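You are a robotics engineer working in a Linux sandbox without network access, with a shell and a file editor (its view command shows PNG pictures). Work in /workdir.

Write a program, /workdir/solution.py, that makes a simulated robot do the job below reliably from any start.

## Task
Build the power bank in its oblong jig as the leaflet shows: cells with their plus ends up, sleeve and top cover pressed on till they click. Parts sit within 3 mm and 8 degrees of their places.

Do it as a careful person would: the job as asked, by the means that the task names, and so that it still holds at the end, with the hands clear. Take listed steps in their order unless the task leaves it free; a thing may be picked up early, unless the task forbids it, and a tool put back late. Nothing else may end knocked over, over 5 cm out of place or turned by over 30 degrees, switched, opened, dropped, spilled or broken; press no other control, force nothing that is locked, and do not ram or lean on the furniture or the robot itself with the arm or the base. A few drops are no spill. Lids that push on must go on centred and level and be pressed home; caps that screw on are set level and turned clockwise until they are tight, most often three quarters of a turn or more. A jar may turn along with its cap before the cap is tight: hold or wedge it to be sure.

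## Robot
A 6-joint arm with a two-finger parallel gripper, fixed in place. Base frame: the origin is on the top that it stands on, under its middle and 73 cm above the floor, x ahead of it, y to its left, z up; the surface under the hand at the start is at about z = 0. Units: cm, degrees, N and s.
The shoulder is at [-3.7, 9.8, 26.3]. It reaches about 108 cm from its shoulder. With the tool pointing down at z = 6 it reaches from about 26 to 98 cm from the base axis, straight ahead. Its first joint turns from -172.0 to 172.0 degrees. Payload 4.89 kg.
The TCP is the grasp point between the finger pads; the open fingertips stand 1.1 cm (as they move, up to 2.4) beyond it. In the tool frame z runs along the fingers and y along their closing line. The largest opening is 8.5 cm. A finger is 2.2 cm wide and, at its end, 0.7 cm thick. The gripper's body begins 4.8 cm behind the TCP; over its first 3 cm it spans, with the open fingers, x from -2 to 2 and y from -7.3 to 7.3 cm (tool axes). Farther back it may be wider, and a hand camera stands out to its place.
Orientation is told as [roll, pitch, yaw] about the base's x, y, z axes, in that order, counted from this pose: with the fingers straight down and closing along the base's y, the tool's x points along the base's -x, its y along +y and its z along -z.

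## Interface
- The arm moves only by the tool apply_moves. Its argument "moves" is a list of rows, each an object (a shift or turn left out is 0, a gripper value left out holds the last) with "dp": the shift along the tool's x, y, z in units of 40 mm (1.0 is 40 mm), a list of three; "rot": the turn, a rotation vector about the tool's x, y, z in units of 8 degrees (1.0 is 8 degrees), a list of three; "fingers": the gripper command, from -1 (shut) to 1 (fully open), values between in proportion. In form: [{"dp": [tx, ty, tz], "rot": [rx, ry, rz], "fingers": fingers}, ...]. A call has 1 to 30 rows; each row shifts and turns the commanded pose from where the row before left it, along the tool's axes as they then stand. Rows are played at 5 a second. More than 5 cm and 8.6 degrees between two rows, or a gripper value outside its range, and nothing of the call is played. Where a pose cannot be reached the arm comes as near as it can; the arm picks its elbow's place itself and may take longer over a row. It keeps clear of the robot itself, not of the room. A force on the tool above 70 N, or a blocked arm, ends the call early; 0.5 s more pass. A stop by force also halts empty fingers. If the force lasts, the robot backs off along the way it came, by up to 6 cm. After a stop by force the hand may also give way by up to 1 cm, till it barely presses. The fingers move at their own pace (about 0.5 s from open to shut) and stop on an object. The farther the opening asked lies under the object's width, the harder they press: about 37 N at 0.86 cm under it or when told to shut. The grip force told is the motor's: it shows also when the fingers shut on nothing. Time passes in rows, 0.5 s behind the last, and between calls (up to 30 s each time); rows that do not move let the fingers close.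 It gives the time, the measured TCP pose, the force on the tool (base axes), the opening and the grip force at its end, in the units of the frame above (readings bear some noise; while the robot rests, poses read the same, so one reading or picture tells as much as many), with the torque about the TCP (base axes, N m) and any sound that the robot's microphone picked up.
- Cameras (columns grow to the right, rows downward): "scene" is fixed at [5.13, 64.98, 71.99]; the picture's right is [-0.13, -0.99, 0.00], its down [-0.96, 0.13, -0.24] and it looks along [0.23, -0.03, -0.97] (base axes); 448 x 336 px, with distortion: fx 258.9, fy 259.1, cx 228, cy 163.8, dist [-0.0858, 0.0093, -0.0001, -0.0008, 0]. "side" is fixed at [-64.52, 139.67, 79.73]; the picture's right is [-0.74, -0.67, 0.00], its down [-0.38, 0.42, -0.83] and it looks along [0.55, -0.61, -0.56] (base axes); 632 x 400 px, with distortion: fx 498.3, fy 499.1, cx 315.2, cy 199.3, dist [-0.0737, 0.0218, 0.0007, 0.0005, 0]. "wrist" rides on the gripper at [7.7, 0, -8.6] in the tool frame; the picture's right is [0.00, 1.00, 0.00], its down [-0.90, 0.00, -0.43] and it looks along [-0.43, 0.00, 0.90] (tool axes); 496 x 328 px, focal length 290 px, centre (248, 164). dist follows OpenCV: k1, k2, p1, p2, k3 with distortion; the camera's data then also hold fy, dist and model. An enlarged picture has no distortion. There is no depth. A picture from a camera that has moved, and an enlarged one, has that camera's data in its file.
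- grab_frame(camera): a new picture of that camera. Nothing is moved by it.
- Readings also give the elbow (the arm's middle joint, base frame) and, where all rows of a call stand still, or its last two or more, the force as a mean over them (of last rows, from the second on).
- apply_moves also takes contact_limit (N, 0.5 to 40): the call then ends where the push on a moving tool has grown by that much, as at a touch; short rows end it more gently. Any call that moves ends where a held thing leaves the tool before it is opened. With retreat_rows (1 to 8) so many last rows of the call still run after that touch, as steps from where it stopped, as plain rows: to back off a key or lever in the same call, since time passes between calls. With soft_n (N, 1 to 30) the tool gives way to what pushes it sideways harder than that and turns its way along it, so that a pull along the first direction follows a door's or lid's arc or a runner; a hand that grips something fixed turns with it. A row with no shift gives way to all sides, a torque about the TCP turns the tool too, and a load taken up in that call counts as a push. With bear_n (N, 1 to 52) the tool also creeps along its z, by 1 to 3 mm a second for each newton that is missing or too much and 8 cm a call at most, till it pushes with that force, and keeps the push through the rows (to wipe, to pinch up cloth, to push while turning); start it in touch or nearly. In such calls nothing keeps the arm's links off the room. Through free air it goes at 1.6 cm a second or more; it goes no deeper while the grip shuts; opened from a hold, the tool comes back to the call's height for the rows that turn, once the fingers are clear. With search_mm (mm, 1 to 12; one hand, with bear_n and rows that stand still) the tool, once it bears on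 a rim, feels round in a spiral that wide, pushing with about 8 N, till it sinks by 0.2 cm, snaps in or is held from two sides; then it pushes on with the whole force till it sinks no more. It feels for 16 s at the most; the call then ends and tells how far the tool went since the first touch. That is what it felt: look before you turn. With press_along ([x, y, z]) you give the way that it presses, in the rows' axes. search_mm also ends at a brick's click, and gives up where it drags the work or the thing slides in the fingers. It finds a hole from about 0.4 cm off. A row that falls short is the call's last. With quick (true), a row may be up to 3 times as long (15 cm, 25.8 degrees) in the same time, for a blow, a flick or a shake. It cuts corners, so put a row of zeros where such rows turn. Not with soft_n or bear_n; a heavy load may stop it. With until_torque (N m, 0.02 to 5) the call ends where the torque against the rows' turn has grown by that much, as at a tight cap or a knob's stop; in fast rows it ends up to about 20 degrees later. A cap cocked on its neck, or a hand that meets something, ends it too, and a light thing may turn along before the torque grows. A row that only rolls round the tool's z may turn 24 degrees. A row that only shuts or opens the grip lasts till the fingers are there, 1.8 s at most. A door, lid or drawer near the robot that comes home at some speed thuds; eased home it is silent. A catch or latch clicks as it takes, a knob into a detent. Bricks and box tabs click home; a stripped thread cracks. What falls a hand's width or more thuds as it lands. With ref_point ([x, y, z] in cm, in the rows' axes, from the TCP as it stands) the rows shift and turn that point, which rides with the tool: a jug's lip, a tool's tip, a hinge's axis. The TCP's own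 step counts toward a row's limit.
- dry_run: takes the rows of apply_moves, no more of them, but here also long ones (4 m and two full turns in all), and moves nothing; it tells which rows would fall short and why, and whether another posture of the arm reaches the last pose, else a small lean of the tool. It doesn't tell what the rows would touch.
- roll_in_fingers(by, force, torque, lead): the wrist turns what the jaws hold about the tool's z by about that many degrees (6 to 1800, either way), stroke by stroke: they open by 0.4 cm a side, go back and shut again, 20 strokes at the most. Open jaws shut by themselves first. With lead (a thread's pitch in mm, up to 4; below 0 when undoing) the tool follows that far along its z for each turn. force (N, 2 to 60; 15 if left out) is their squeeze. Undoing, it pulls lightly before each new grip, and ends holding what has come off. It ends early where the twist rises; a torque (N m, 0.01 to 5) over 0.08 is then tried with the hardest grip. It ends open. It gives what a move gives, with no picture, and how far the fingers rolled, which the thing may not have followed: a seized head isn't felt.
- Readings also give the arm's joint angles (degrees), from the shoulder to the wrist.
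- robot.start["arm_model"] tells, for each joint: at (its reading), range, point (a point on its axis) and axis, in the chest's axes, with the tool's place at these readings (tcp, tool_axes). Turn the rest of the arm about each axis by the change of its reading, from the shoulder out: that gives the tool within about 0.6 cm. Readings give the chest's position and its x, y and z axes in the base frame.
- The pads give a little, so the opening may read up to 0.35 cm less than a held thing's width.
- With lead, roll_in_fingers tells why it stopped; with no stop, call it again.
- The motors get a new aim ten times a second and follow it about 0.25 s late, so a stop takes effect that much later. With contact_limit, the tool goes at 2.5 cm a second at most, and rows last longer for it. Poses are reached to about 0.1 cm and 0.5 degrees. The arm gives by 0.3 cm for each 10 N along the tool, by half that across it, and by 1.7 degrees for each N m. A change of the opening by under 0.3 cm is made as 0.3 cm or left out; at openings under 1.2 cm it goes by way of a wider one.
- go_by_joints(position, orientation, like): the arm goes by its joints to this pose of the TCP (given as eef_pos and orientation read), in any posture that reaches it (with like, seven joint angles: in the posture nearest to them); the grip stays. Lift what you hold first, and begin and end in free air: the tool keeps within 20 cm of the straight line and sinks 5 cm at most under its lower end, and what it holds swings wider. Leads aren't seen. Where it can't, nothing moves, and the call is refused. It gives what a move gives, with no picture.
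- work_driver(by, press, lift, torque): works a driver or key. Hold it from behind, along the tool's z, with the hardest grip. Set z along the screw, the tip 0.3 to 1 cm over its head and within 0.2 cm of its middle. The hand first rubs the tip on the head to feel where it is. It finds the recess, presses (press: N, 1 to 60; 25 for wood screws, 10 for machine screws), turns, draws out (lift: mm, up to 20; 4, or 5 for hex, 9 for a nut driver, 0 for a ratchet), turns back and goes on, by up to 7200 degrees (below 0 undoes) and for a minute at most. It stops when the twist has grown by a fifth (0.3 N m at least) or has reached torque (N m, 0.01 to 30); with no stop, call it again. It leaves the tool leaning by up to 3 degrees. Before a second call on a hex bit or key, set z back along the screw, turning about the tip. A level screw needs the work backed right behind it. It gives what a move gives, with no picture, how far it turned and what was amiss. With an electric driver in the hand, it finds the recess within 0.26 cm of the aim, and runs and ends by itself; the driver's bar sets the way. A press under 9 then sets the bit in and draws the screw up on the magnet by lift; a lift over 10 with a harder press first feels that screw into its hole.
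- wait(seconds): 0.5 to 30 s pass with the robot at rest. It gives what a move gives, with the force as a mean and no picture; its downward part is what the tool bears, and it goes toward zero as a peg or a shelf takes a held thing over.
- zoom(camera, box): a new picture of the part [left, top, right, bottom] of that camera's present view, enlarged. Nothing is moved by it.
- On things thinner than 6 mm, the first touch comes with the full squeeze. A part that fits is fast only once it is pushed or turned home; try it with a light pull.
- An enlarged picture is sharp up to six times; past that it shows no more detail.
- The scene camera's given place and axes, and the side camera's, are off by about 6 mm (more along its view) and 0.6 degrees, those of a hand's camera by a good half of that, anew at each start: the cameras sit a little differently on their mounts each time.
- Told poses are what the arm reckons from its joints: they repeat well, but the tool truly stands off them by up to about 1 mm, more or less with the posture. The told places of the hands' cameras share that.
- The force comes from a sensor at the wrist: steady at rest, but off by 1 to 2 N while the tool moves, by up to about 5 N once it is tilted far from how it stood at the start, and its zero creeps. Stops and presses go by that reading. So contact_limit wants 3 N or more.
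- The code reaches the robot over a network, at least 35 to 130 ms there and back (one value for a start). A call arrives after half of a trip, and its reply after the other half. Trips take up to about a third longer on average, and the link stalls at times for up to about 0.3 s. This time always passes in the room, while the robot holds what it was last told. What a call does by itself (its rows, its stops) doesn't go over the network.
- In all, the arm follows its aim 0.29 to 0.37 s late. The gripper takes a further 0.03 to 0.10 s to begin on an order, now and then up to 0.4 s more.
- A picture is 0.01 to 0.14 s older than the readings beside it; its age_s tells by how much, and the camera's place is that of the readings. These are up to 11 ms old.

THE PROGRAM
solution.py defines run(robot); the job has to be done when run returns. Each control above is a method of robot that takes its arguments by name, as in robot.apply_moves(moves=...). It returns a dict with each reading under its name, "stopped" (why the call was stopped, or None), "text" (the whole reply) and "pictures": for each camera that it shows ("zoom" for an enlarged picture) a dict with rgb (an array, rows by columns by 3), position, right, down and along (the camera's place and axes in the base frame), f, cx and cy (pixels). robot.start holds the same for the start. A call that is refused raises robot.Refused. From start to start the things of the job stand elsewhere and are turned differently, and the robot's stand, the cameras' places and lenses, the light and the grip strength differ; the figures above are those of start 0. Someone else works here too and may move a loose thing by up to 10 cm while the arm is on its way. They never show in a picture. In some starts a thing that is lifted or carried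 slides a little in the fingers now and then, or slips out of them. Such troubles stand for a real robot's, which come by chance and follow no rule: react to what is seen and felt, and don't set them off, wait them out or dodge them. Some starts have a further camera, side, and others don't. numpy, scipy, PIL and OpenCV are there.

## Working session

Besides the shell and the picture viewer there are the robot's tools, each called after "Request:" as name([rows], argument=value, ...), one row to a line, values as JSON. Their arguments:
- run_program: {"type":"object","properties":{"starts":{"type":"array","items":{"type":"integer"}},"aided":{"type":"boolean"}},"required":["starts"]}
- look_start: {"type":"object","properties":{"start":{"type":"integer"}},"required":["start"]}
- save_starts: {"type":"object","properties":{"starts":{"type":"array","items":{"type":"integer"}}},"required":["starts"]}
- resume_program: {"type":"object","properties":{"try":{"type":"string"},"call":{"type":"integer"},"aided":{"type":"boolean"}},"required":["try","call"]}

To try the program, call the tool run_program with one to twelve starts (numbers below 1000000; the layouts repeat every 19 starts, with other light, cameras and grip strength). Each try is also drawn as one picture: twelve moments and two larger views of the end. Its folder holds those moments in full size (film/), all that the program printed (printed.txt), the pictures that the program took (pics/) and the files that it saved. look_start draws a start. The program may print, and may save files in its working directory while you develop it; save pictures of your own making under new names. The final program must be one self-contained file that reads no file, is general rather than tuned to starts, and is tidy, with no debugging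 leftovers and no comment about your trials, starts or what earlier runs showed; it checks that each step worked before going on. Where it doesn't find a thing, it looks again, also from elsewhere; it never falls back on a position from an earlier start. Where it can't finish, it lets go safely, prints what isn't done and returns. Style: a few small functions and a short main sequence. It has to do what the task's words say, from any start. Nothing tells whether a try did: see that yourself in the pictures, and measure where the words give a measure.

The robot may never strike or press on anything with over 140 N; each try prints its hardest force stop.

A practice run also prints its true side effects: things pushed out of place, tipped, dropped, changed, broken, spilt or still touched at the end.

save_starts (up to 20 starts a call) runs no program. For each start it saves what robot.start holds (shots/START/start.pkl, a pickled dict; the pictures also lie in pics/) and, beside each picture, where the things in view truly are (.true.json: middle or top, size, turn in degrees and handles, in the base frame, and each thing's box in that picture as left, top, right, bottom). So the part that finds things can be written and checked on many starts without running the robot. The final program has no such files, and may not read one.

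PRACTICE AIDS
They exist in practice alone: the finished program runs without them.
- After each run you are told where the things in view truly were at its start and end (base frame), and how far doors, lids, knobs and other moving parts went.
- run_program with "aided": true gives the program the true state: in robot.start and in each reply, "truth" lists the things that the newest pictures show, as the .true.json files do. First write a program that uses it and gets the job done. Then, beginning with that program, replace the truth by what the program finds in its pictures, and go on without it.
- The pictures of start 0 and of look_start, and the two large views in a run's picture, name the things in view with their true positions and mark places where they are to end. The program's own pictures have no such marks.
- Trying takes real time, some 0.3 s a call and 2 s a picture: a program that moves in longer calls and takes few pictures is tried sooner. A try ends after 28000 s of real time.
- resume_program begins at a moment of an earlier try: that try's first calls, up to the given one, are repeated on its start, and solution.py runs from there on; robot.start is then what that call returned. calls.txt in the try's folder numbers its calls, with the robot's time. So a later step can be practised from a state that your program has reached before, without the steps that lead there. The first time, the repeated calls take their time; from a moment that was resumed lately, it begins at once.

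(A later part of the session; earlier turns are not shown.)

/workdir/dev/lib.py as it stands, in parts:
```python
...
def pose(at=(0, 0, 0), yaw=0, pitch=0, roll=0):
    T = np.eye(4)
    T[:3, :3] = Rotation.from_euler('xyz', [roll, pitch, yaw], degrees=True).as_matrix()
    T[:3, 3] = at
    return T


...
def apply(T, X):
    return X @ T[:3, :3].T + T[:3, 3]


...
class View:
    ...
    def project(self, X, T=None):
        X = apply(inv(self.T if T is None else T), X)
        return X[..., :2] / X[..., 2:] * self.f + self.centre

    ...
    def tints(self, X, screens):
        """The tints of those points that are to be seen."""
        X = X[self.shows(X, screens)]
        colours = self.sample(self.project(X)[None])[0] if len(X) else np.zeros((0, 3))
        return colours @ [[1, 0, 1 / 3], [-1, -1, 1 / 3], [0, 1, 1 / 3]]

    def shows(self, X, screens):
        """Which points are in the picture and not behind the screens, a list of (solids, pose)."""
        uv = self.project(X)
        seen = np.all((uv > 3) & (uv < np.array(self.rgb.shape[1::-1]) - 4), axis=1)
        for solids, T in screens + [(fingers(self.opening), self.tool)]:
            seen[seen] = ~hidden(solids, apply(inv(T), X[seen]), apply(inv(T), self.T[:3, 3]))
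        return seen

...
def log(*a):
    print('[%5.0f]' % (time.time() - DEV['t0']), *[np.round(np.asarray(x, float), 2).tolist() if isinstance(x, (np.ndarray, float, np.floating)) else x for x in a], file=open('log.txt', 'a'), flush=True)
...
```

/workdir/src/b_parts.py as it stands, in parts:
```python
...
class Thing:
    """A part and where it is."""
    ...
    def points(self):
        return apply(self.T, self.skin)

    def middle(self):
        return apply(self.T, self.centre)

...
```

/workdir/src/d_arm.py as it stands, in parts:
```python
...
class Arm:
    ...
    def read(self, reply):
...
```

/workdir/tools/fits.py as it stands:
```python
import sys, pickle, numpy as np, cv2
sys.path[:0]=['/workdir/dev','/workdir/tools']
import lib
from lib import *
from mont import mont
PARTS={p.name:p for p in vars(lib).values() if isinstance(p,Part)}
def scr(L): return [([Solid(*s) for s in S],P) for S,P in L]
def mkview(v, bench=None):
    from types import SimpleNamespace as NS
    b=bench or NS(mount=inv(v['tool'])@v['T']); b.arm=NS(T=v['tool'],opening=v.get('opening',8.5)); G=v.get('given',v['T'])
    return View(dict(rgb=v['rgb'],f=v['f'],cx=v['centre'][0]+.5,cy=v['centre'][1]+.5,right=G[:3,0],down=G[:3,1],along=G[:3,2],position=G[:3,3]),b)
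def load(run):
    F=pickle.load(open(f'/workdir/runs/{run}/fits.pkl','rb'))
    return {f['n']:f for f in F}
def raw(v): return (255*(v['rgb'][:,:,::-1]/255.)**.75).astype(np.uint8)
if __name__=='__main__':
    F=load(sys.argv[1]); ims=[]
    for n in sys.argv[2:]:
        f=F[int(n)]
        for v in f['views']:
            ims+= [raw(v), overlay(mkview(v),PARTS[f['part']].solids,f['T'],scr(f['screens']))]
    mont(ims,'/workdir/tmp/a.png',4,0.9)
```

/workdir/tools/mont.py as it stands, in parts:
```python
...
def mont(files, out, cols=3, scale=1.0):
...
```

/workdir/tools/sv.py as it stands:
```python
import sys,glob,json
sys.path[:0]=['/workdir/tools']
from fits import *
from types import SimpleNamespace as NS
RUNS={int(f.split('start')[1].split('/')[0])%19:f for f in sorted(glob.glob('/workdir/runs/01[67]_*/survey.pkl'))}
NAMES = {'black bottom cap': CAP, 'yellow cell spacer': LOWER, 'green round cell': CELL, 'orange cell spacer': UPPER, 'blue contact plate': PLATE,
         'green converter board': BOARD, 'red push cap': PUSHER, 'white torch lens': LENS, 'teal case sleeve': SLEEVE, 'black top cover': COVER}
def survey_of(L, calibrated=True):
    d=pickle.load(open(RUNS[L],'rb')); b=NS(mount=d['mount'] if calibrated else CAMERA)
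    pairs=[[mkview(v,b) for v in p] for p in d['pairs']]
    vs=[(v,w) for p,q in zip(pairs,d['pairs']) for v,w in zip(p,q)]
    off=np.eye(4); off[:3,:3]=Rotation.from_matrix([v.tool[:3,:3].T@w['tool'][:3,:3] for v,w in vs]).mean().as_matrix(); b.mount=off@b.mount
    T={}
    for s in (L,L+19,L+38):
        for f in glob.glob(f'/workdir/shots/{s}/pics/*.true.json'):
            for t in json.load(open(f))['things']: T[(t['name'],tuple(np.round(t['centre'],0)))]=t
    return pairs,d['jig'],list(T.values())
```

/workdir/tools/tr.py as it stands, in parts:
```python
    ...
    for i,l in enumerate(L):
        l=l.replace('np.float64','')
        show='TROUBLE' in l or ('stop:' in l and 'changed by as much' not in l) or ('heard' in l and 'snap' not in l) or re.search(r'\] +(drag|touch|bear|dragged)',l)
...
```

```bash
cd /workdir && p(){ sed -n "$2" runs/$1/log.txt | sed 's/np.float64//g' | sed -E 's/(\.[0-9][0-9])[0-9]+/\1/g; s/\[.stopped in.*one.\]//' | cut -c1-170; echo; }; p 019_start9 '220,232p'; p 019_start10 '72,80p;113,120p;155,171p'; p 019_start4 '61,70p'; p 019_start5 '102,109p'; p 019_start1 '188,197p'; p 019_start3 '120,125p'; grep -n "found sleeve" runs/019_start1/log.txt;  grep -n "found orange" runs/019_start3/log.txt
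```

```text
[ 1541]   way round [(-0.18), (-0.50)]
[ 1541] PLACED sleeve True [-0.0, 0.01, 0.02, 0.0, -0.0, -0.05] [0.02, 0.02, 2.22, 179.91, -0.0, 0.0]
[ 1548] fit089 refine top cover [18.75, 52.43, 0.04, 74.86, -0.0, -0.0] sup 0.98 d [-0.04, -0.02, 0.09, -0.0, -0.0, 0.08]
[ 1549] pick top cover [18.75, 52.43, 2.67, 74.86, -0.0, -0.0] 5.4
[ 1551] fit090 pre top cover [18.74, 52.43, 0.04, 74.88, -0.0, -0.0] sup 1.0 d [0.0, 0.01, 0.0, 0.0, -0.0, 0.02]
[ 1552]   grip 5.41 5.4 [-0.6, 0.6, -0.2]
[ 1555]    stop: stopped in row 14: the held thing left the tool  [14.55, 71.96, 15.79, 90.1, 0.2, -0.3] 0.88
[ 1555] TROUBLE the arm was stopped on its way
[ 1564] fit091 hand top cover [-5.5, 67.84, 3.53, 90.63, -25.11, -0.07] sup 0.2 d [1.76, 0.03, 0.97, 0.04, -25.21, 0.45]
[ 1564]   in hand [-0.66, 0.02, -0.71, -0.06, -25.21, -0.36] [(0.09), (0.09), (0.20)] 0.0

[  357] fit037 refine cell [59.6, 7.34, 0.05, 5.75, -0.0, -0.0] sup 0.97 d [-0.02, -0.01, -0.01, -0.0, -0.0, 4.74]
[  378] pick cell [59.6, 7.34, 7.89, -9.25, -0.0, -0.0] 1.82
[  382] fit038 pre cell [59.59, 7.33, 0.05, 5.75, -0.0, -0.0] sup 0.98 d [-0.01, -0.01, -0.0, -0.0, -0.0, -0.0]
[  383]   grip 1.83 1.82 [-1.4, -0.2, 0.8]
[  386]    heard : thud
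stopped in row 9: the held thing
[  386]    stop: stopped in row 9: the held thing left the tool ['heard: thud', 'stopped in row 9: the held thing left the tool; the commanded pose is now the measured on
[  386] TROUBLE the arm was stopped on its way
[  502]   found sleeve 0.76 [83.57, 2.3, 2.7, 40.0, 0.0, 90.0]
[  632] PLACED cell True [-0.11, 0.02, 0.08, 0.0, 0.0, -0.33] [-0.03, 0.99, 1.65, 74.55, 0.0, 0.0]
[  664] fit055 refine cell [54.66, 26.64, 0.07, 4.18, 0.0, -0.0] sup 0.95 d [0.01, -0.03, 0.16, -0.0, -0.0, 3.21]
[  690] pick cell [54.66, 26.64, 7.91, 19.18, 0.0, -0.0] 1.82
[  696] fit056 pre cell [54.64, 26.62, 0.07, 4.26, 0.0, -0.0] sup 0.95 d [-0.02, -0.01, -0.0, -0.0, -0.0, 0.07]
[  697]   grip 1.83 1.82 [-1.0, -0.6, 0.4]
[  698]    stop: stopped in row 1: the held thing left the tool  [54.66, 26.66, 10.1, 19.3, 0.1, 0.0] 0.0
[  698] TROUBLE the arm was stopped on its way
[  808]   found sleeve 0.77 [83.57, 2.3, 2.7, 40.0, 0.0, 90.0]
[ 1139]   grip 1.8 1.82 [-1.7, -1.0, 0.1]
[ 1144] fit074 hand cell [75.91, 15.66, 10.13, 15.06, 0.11, 0.06] sup 0.92 d [-0.03, 0.0, 0.06, 0.22, -0.04, -0.0]
[ 1144]   in hand [0.02, -0.03, -0.06, -0.23, 0.02, 0.0] [(0.92), (0.93), (0.92)] 1.8
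[ 1147]   PUT cell [-0.0, -0.03, 0.04, -0.26, 0.09, 0.35] [-1.4, -0.3, -0.9] False
[ 1158] fit075 refine cell [75.91, 15.61, 1.63, 15.17, -0.0, 0.0] sup 0.98 d [-0.0, -0.03, 0.06, 0.26, -0.09, -0.1]
[ 1158] PLACED cell True [-0.01, -0.05, 0.06, 0.0, -0.0, 0.25] [-2.1, 1.05, 1.63, 15.13, -0.0, 0.0]
[ 1188] fit076 refine cell [50.87, 2.59, 0.02, 5.81, -0.0, -0.0] sup 0.97 d [0.06, -0.0, 0.12, -0.0, -0.0, 4.2]
[ 1201] pick cell [50.87, 2.59, 7.86, -9.19, -0.0, -0.0] 1.82
[ 1205] fit077 pre cell [50.9, 2.62, 0.02, 5.96, -0.0, -0.0] sup 1.0 d [0.03, 0.03, -0.0, 0.0, -0.0, 0.15]
[ 1206]   grip 1.8 1.82 [-1.7, -1.1, -0.2]
[ 1211] fit078 hand cell [80.1, 13.57, 10.01, 0.33, -0.06, -0.46] sup 0.89 d [0.04, -0.03, -0.06, -0.17, -0.14, 0.02]
[ 1211]   in hand [-0.02, -0.0, 0.06, 0.12, -0.18, -0.02] [(0.89), (0.91), (0.91)] 1.8
[ 1215]    stop: stopped in row 26: the force on the tool changed by as much as was asked ["stopped in row 26: the force on the tool changed by as much as was asked; the 
[ 1215]   PUT cell [0.07, -0.02, -0.08, -0.09, 0.15, -0.08] [-1.6, -0.4, 0.4] False
[ 1233] fit079 refine cell [80.04, 13.51, 1.59, -0.43, 0.0, 0.0] sup 0.95 d [-0.16, -0.01, 0.02, 0.09, -0.15, -0.27]
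[ 1233] PLACED cell True [-0.09, -0.02, 0.02, 0.0, 0.0, -0.35] [2.03, -1.05, 1.59, -0.47, 0.0, 0.0]
[ 1241] fit080 refine cell [84.67, 35.37, 0.97, 0.71, -3.86, -16.65] sup 0.44 d [0.7, -0.72, 0.4, -4.32, -0.24, 0.16]

[  300] PLACED yellow spacer True [-0.04, 0.09, 0.02, 0.0, 0.0, -0.06] [0.07, -0.06, 1.42, 179.93, 0.0, 0.0]
[  308] fit033 refine cell [76.99, 18.56, 0.1, 5.69, -0.0, -0.0] sup 0.93 d [-0.06, 0.04, 0.1, -0.0, 0.0, 5.07]
[  309] pick cell [76.99, 18.56, 7.94, 5.69, -0.0, -0.0] 1.82
[  312] fit034 pre cell [76.99, 18.53, 0.1, 5.66, -0.0, -0.0] sup 0.95 d [-0.0, -0.03, -0.0, -0.0, 0.0, -0.03]
[  313]   grip 1.79 1.82 [0.6, 0.4, 1.0]
[  314]    stop: stopped in row 1: the held thing left the tool  [76.99, 18.65, 10.65, 5.7, -0.2, 0.2] 0.0
[  314] TROUBLE the arm was stopped on its way
[  406]   found sleeve 0.84 [101.3, 11.18, 2.7, 120.0, 0.0, 90.0]
[  406]   found cell 0.71 [57.25, 30.43, 0.0, 0.0, 0.0, 0.0]
[  406]   found cell 0.68 [71.85, 1.43, 0.0, 0.0, 0.0, 0.0]

[  671] PLACED cell True [-0.03, 0.02, 0.05, -0.0, 0.0, -0.02] [-2.14, 1.05, 1.62, -14.85, 0.0, -0.0]
[  710] fit049 refine cell [52.64, -4.63, -0.03, 4.45, -0.0, -0.0] sup 0.95 d [0.03, 0.04, 0.14, -0.0, -0.0, 2.07]
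[  736] pick cell [52.64, -4.63, 7.81, -25.55, -0.0, -0.0] 1.82
[  739] fit050 pre cell [52.64, -4.66, -0.03, 4.61, -0.0, -0.0] sup 0.97 d [0.0, -0.03, -0.0, 0.0, -0.0, 0.16]
[  740]   grip 1.8 1.82 [-0.5, 0.2, 0.6]
[  743]    stop: stopped in row 5: the held thing left the tool  [55.01, -3.29, 18.22, -24.4, 0.3, -0.0] 0.0
[  743] TROUBLE the arm was stopped on its way
[  881]   found sleeve 0.74 [81.43, 19.95, 2.7, 155.0, 0.0, 90.0]

[ 1469] fit082 refine push cap [14.44, 70.02, 9.18, 0.57, -0.0, -0.0] sup 0.96 d [0.02, -0.01, 0.04, 0.19, 0.17, 0.24]
[ 1470] PLACED push cap True [0.04, -0.01, 0.04, -0.0, -0.0, 0.36] [1.99, -0.02, 9.21, 90.56, -0.0, -0.0]
[ 1478] fit083 refine sleeve [18.79, 41.18, 2.75, 72.54, -0.0, 90.0] sup 0.95 d [0.02, 0.15, 0.05, -0.0, -0.29, -0.0]
[ 1478]   way round [(-0.82), (-0.39)]
[ 1500] rearrange sleeve [-1.53, 62.01, 0.0, 60.0, 0.0, 0.0] [-2.44, 62.54, 5.83, 150.0, 65.0, -0.0]
[ 1500] pick sleeve [21.05, 40.47, 3.8, -17.46, -25.0, 0.0] 7.5
[ 1506] fit084 pre sleeve [26.66, 38.86, 2.75, -107.29, 0.0, 90.0] sup 0.13 d [-0.15, -0.0, -0.01, -0.0, 0.16, -0.0]
[ 1506] TROUBLE the sleeve is no longer where it was
[ 1560]   found sleeve 0.72 [17.41, 51.22, 2.7, 70.0, 0.0, 90.0]
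[ 1560]   found top cover 0.69 [11.07, 37.01, 0.0, 165.0, 0.0, 0.0]

[  761] fit057 refine orange spacer [60.78, -55.32, -0.0, 42.76, 0.0, -0.0] sup 0.94 d [0.06, 0.02, 0.13, 0.0, 0.0, 0.08]
[  762] pick orange spacer [60.78, -55.32, 2.44, 42.76, 0.0, -0.0] 4.5
[  766] fit058 pre orange spacer [60.77, -55.44, -0.0, 43.13, 0.0, -0.0] sup 0.05 d [-0.09, -0.07, -0.0, -0.0, -0.0, 0.37]
[  766] TROUBLE the orange spacer is no longer where it was
[  911]   found sleeve 0.85 [97.36, -44.9, 2.7, 40.0, 0.0, 90.0]
[  911]   found push cap 0.62 [68.0, -71.44, 0.0, 0.0, 0.0, 0.0]

11:[  171]   found sleeve 0.79 [18.71, 41.08, 2.7, 75.0, 0.0, 90.0]
196:[ 1560]   found sleeve 0.72 [17.41, 51.22, 2.7, 70.0, 0.0, 90.0]
24:[  187]   found orange spacer 0.53 [60.8, -55.24, 0.0, 45.0, 0.0, 0.0]
128:[  911]   found orange spacer 0.51 [53.0, -52.24, 0.0, 40.0, 0.0, 0.0]
```

```bash
cd /workdir && cat > tmp/t16.py <<'E'
import sys; sys.path[:0]=['/workdir/tools']
from sv import *
ims=[]
for run,k,at in (('019_start5',1,(58.5,-3.6,.9)),('019_start10',1,(65.8,-3.5,.9))):
    S=pickle.load(open(f'/workdir/runs/{run}/surveys.pkl','rb'))[k]
    for p in S:
        v=mkview(p[0]); u=v.project(np.array(at))
        if v.shows(np.array([at]),[])[0]: 
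            ims.append(cv2.resize(cv2.getRectSubPix(raw(p[0]),(150,150),tuple(u.tolist())),None,fx=2,fy=2)); print(run,v.tints(np.array([at]),[]))
import glob
f=sorted(glob.glob('/workdir/runs/019_start9/film/*'))
print(f[-4:])
ims.append(cv2.resize(cv2.imread(f[-1]),(450,300)))
mont(ims,'/workdir/tmp/a.png',5,1)
E
python3 tmp/t16.py; ls runs/019_start9 | grep -v fit; ls runs/019_start9/pics | tail -3
```

```text
019_start5 [[-0.50134182 -0.26350784  5.1542298 ]]
019_start5 [[-0.33375216 -0.17311954  5.03744602]]
019_start10 [[-0.46073198 -0.2770648   4.78049739]]
019_start10 [[-0.49533367 -0.29480743  4.83661668]]
019_start10 [[-0.36110353 -0.22605896  4.96259864]]
['/workdir/runs/019_start9/film/08_728s.png', '/workdir/runs/019_start9/film/09_857s.png', '/workdir/runs/019_start9/film/10_1024s.png', '/workdir/runs/019_start9/film/11_1173s.png']
calls.txt
film
film.png
log.txt
pics
printed.txt
solution.py
surveys.pkl
673_zoom.png
680_zoom.json
680_zoom.png
```

View /workdir/tmp/a.png

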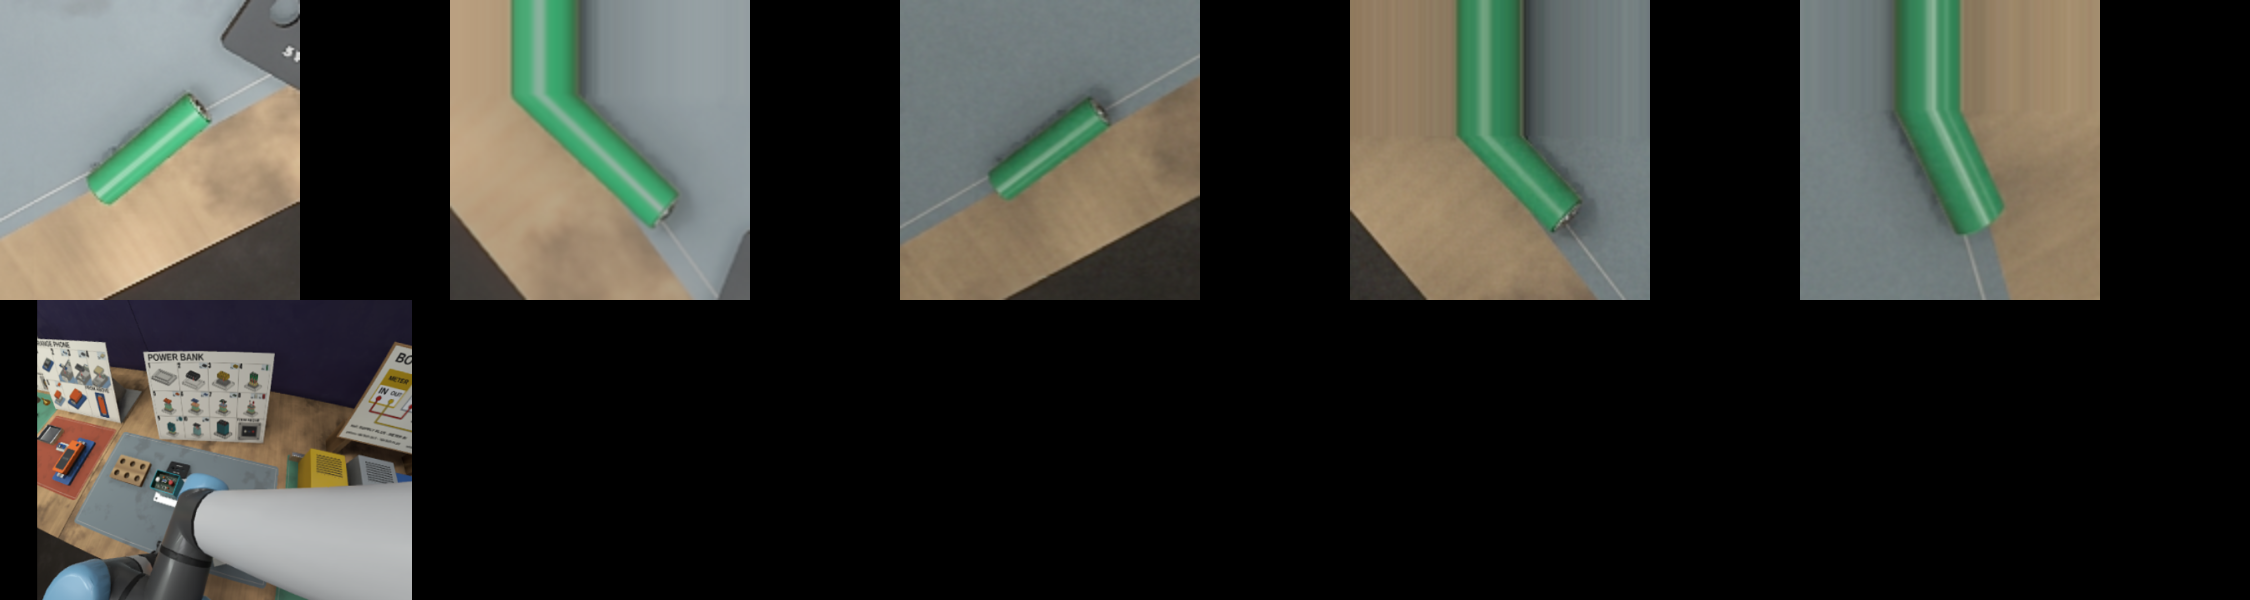

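View /workdir/runs/019_start9/film.png

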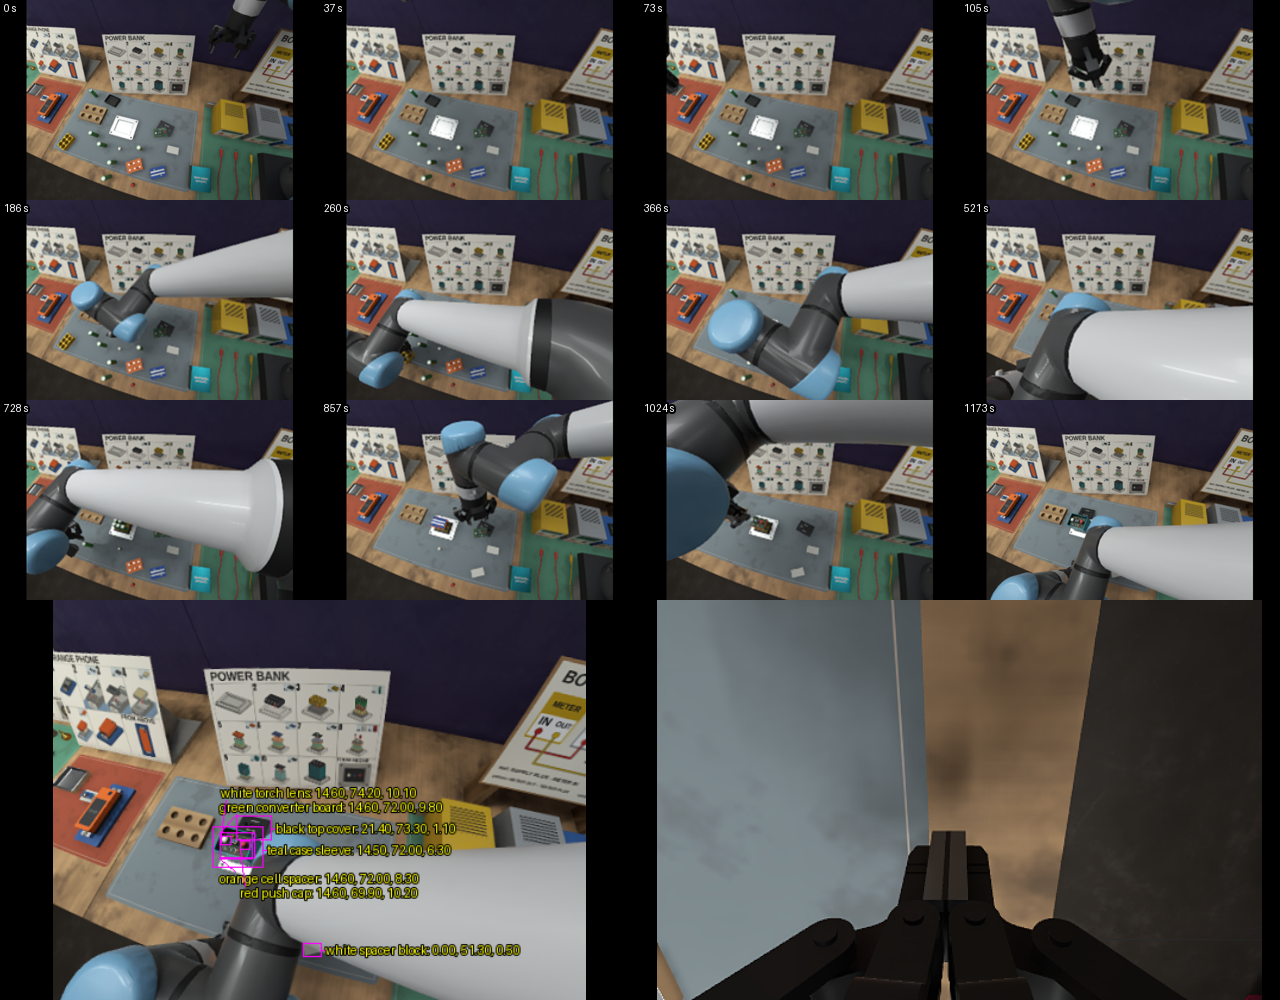

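```bash
cd /workdir && cat > tmp/t17.py <<'E'
import sys,re,glob; sys.path[:0]=['/workdir/tools']
from sv import *
np.set_printoptions(precision=2,suppress=True,linewidth=200)
from collections import defaultdict
sup=defaultdict(list); tin=defaultdict(list)
for d in sorted(glob.glob('/workdir/runs/01[89]_*')):
    txt=open(d+'/log.txt').read(); built=False
    for m in re.finditer(r'fit\d+ (\w+) (\D+) \[.*?\] sup ([\d.]+)|pick',txt):
        if m.group(1) is None: built=True
        elif built: sup[m.group(1),m.group(2)].append(float(m.group(3)))
    S=pickle.load(open(d+'/surveys.pkl','rb'))[0]
    J=eval(re.search(r'calib \[.*?\] (\[.*?\]) rms',txt).group(1)); J=pose(J[:3],J[3])
    grid=apply(J,np.mgrid[-25:26:2,-14:15:2,0:1].reshape(3,-1).T)
    V=[mkview(p[0]) for p in S]; t=[v.tints(grid,[]) for v in V]; mat=np.median(np.concatenate(t),axis=0)
    print(d[-8:],mat,np.array([np.median(x[:,2])-mat[2] for x in t if len(x)>20]))
    for m in list(re.finditer(r'fit\d+ refine (\D+) (\[.*?\]) sup',txt))[:15]:
        p=eval(m.group(2)); th=Thing(PARTS[m.group(1)],pose(p[:3],*p[3:])); X=th.middle()+(th.points()[::7]-th.middle())*.8
        tin[m.group(1)].append(np.median(np.concatenate([v.tints(X,[]) for v in V[::2]]),axis=0)-mat)
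for k,v in tin.items(): print(k,np.mean(v,0),np.std(v,0))
for k in sorted(sup): print(k,np.percentile(sup[k],[0,10,50]),end='; ')
E
python3 tmp/t17.py
```

```text
8_start0 [-0.06  0.02  4.99] [-0.1   0.05  0.1  -0.13]
8_start2 [-0.02 -0.02  4.86] [-0.01  0.03  0.03 -0.06]
9_start1 [-0.05  0.04  5.14] [ 0.    0.04  0.08 -0.09]
_start10 [-0.09  0.01  4.8 ] [ 0.03  0.06 -0.01 -0.08]
_start15 [-0.06  0.02  5.12] [ 0.02  0.02 -0.02 -0.03]
_start17 [ 0.   -0.03  5.22] [ 0.09  0.16 -0.07 -0.22]
9_start3 [-0.06  0.05  5.04] [ 0.12  0.11 -0.07 -0.15]
9_start4 [0. 0. 5.] [-0.08  0.03  0.07 -0.07]
9_start5 [-0.07  0.02  5.05] [ 0.09  0.13 -0.04 -0.15]
9_start9 [-0.08  0.01  5.03] [-0.08  0.04  0.19 -0.15]
cell [-0.15 -0.28 -0.34] [0.1 0.1 0.2]
sleeve [-0.8   0.04 -0.39] [0.06 0.01 0.21]
bottom cap [ 0.05 -0.01 -0.6 ] [0.   0.01 0.06]
push cap [ 0.69 -0.1  -0.33] [0.16 0.06 0.18]
yellow spacer [ 0.23 -0.87 -0.39] [0.04 0.12 0.15]
contact plate [-0.16  0.37 -0.2 ] [0.04 0.04 0.12]
board [-0.1  -0.18 -0.41] [0.04 0.03 0.14]
top cover [ 0.05 -0.01 -0.52] [0.01 0.01 0.11]
lens [ 0.06 -0.05  0.26] [0.03 0.03 0.13]
orange spacer [ 0.53 -0.47 -0.05] [0.08 0.06 0.09]
('hand', 'board') [0.78 0.84 0.89]; ('hand', 'bottom cap') [0.78 0.81 0.85]; ('hand', 'cell') [0.85 0.88 0.94]; ('hand', 'contact plate') [0.97 0.97 0.98]; ('hand', 'lens') [0.59 0.71 0.76]; ('hand', 'orange spacer') [0.91 0.92 0.94]; ('hand', 'push cap') [0.69 0.72 0.79]; ('hand', 'sleeve') [0.84 0.86 0.93]; ('hand', 'top cover') [0.2  0.71 0.94]; ('hand', 'yellow spacer') [0.87 0.93 0.95]; ('pre', 'board') [0.92 0.93 0.96]; ('pre', 'bottom cap') [0.84 0.86 0.93]; ('pre', 'cell') [0.86 0.89 0.96]; ('pre', 'contact plate') [0.99 1.   1.  ]; ('pre', 'lens') [0.78 0.9  0.94]; ('pre', 'orange spacer') [0.05 0.76 0.97]; ('pre', 'push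 cap') [0.89 0.95 0.99]; ('pre', 'sleeve') [0.13 0.75 0.94]; ('pre', 'top cover') [0.98 0.98 0.99]; ('pre', 'yellow spacer') [0.83 0.86 0.93]; ('refine', 'board') [0.81 0.87 0.93]; ('refine', 'bottom cap') [0.72 0.75 0.86]; ('refine', 'cell') [0.25 0.67 0.95]; ('refine', 'contact plate') [0.47 0.88 0.96]; ('refine', 'lens') [0.71 0.76 0.86]; ('refine', 'orange spacer') [0.94 0.96 0.98]; ('refine', 'push cap') [0.76 0.88 0.94]; ('refine', 'sleeve') [0.8  0.84 0.93]; ('refine', 'top cover') [0.94 0.96 0.97]; ('refine', 'yellow spacer') [0.75 0.89 0.94]; 
```

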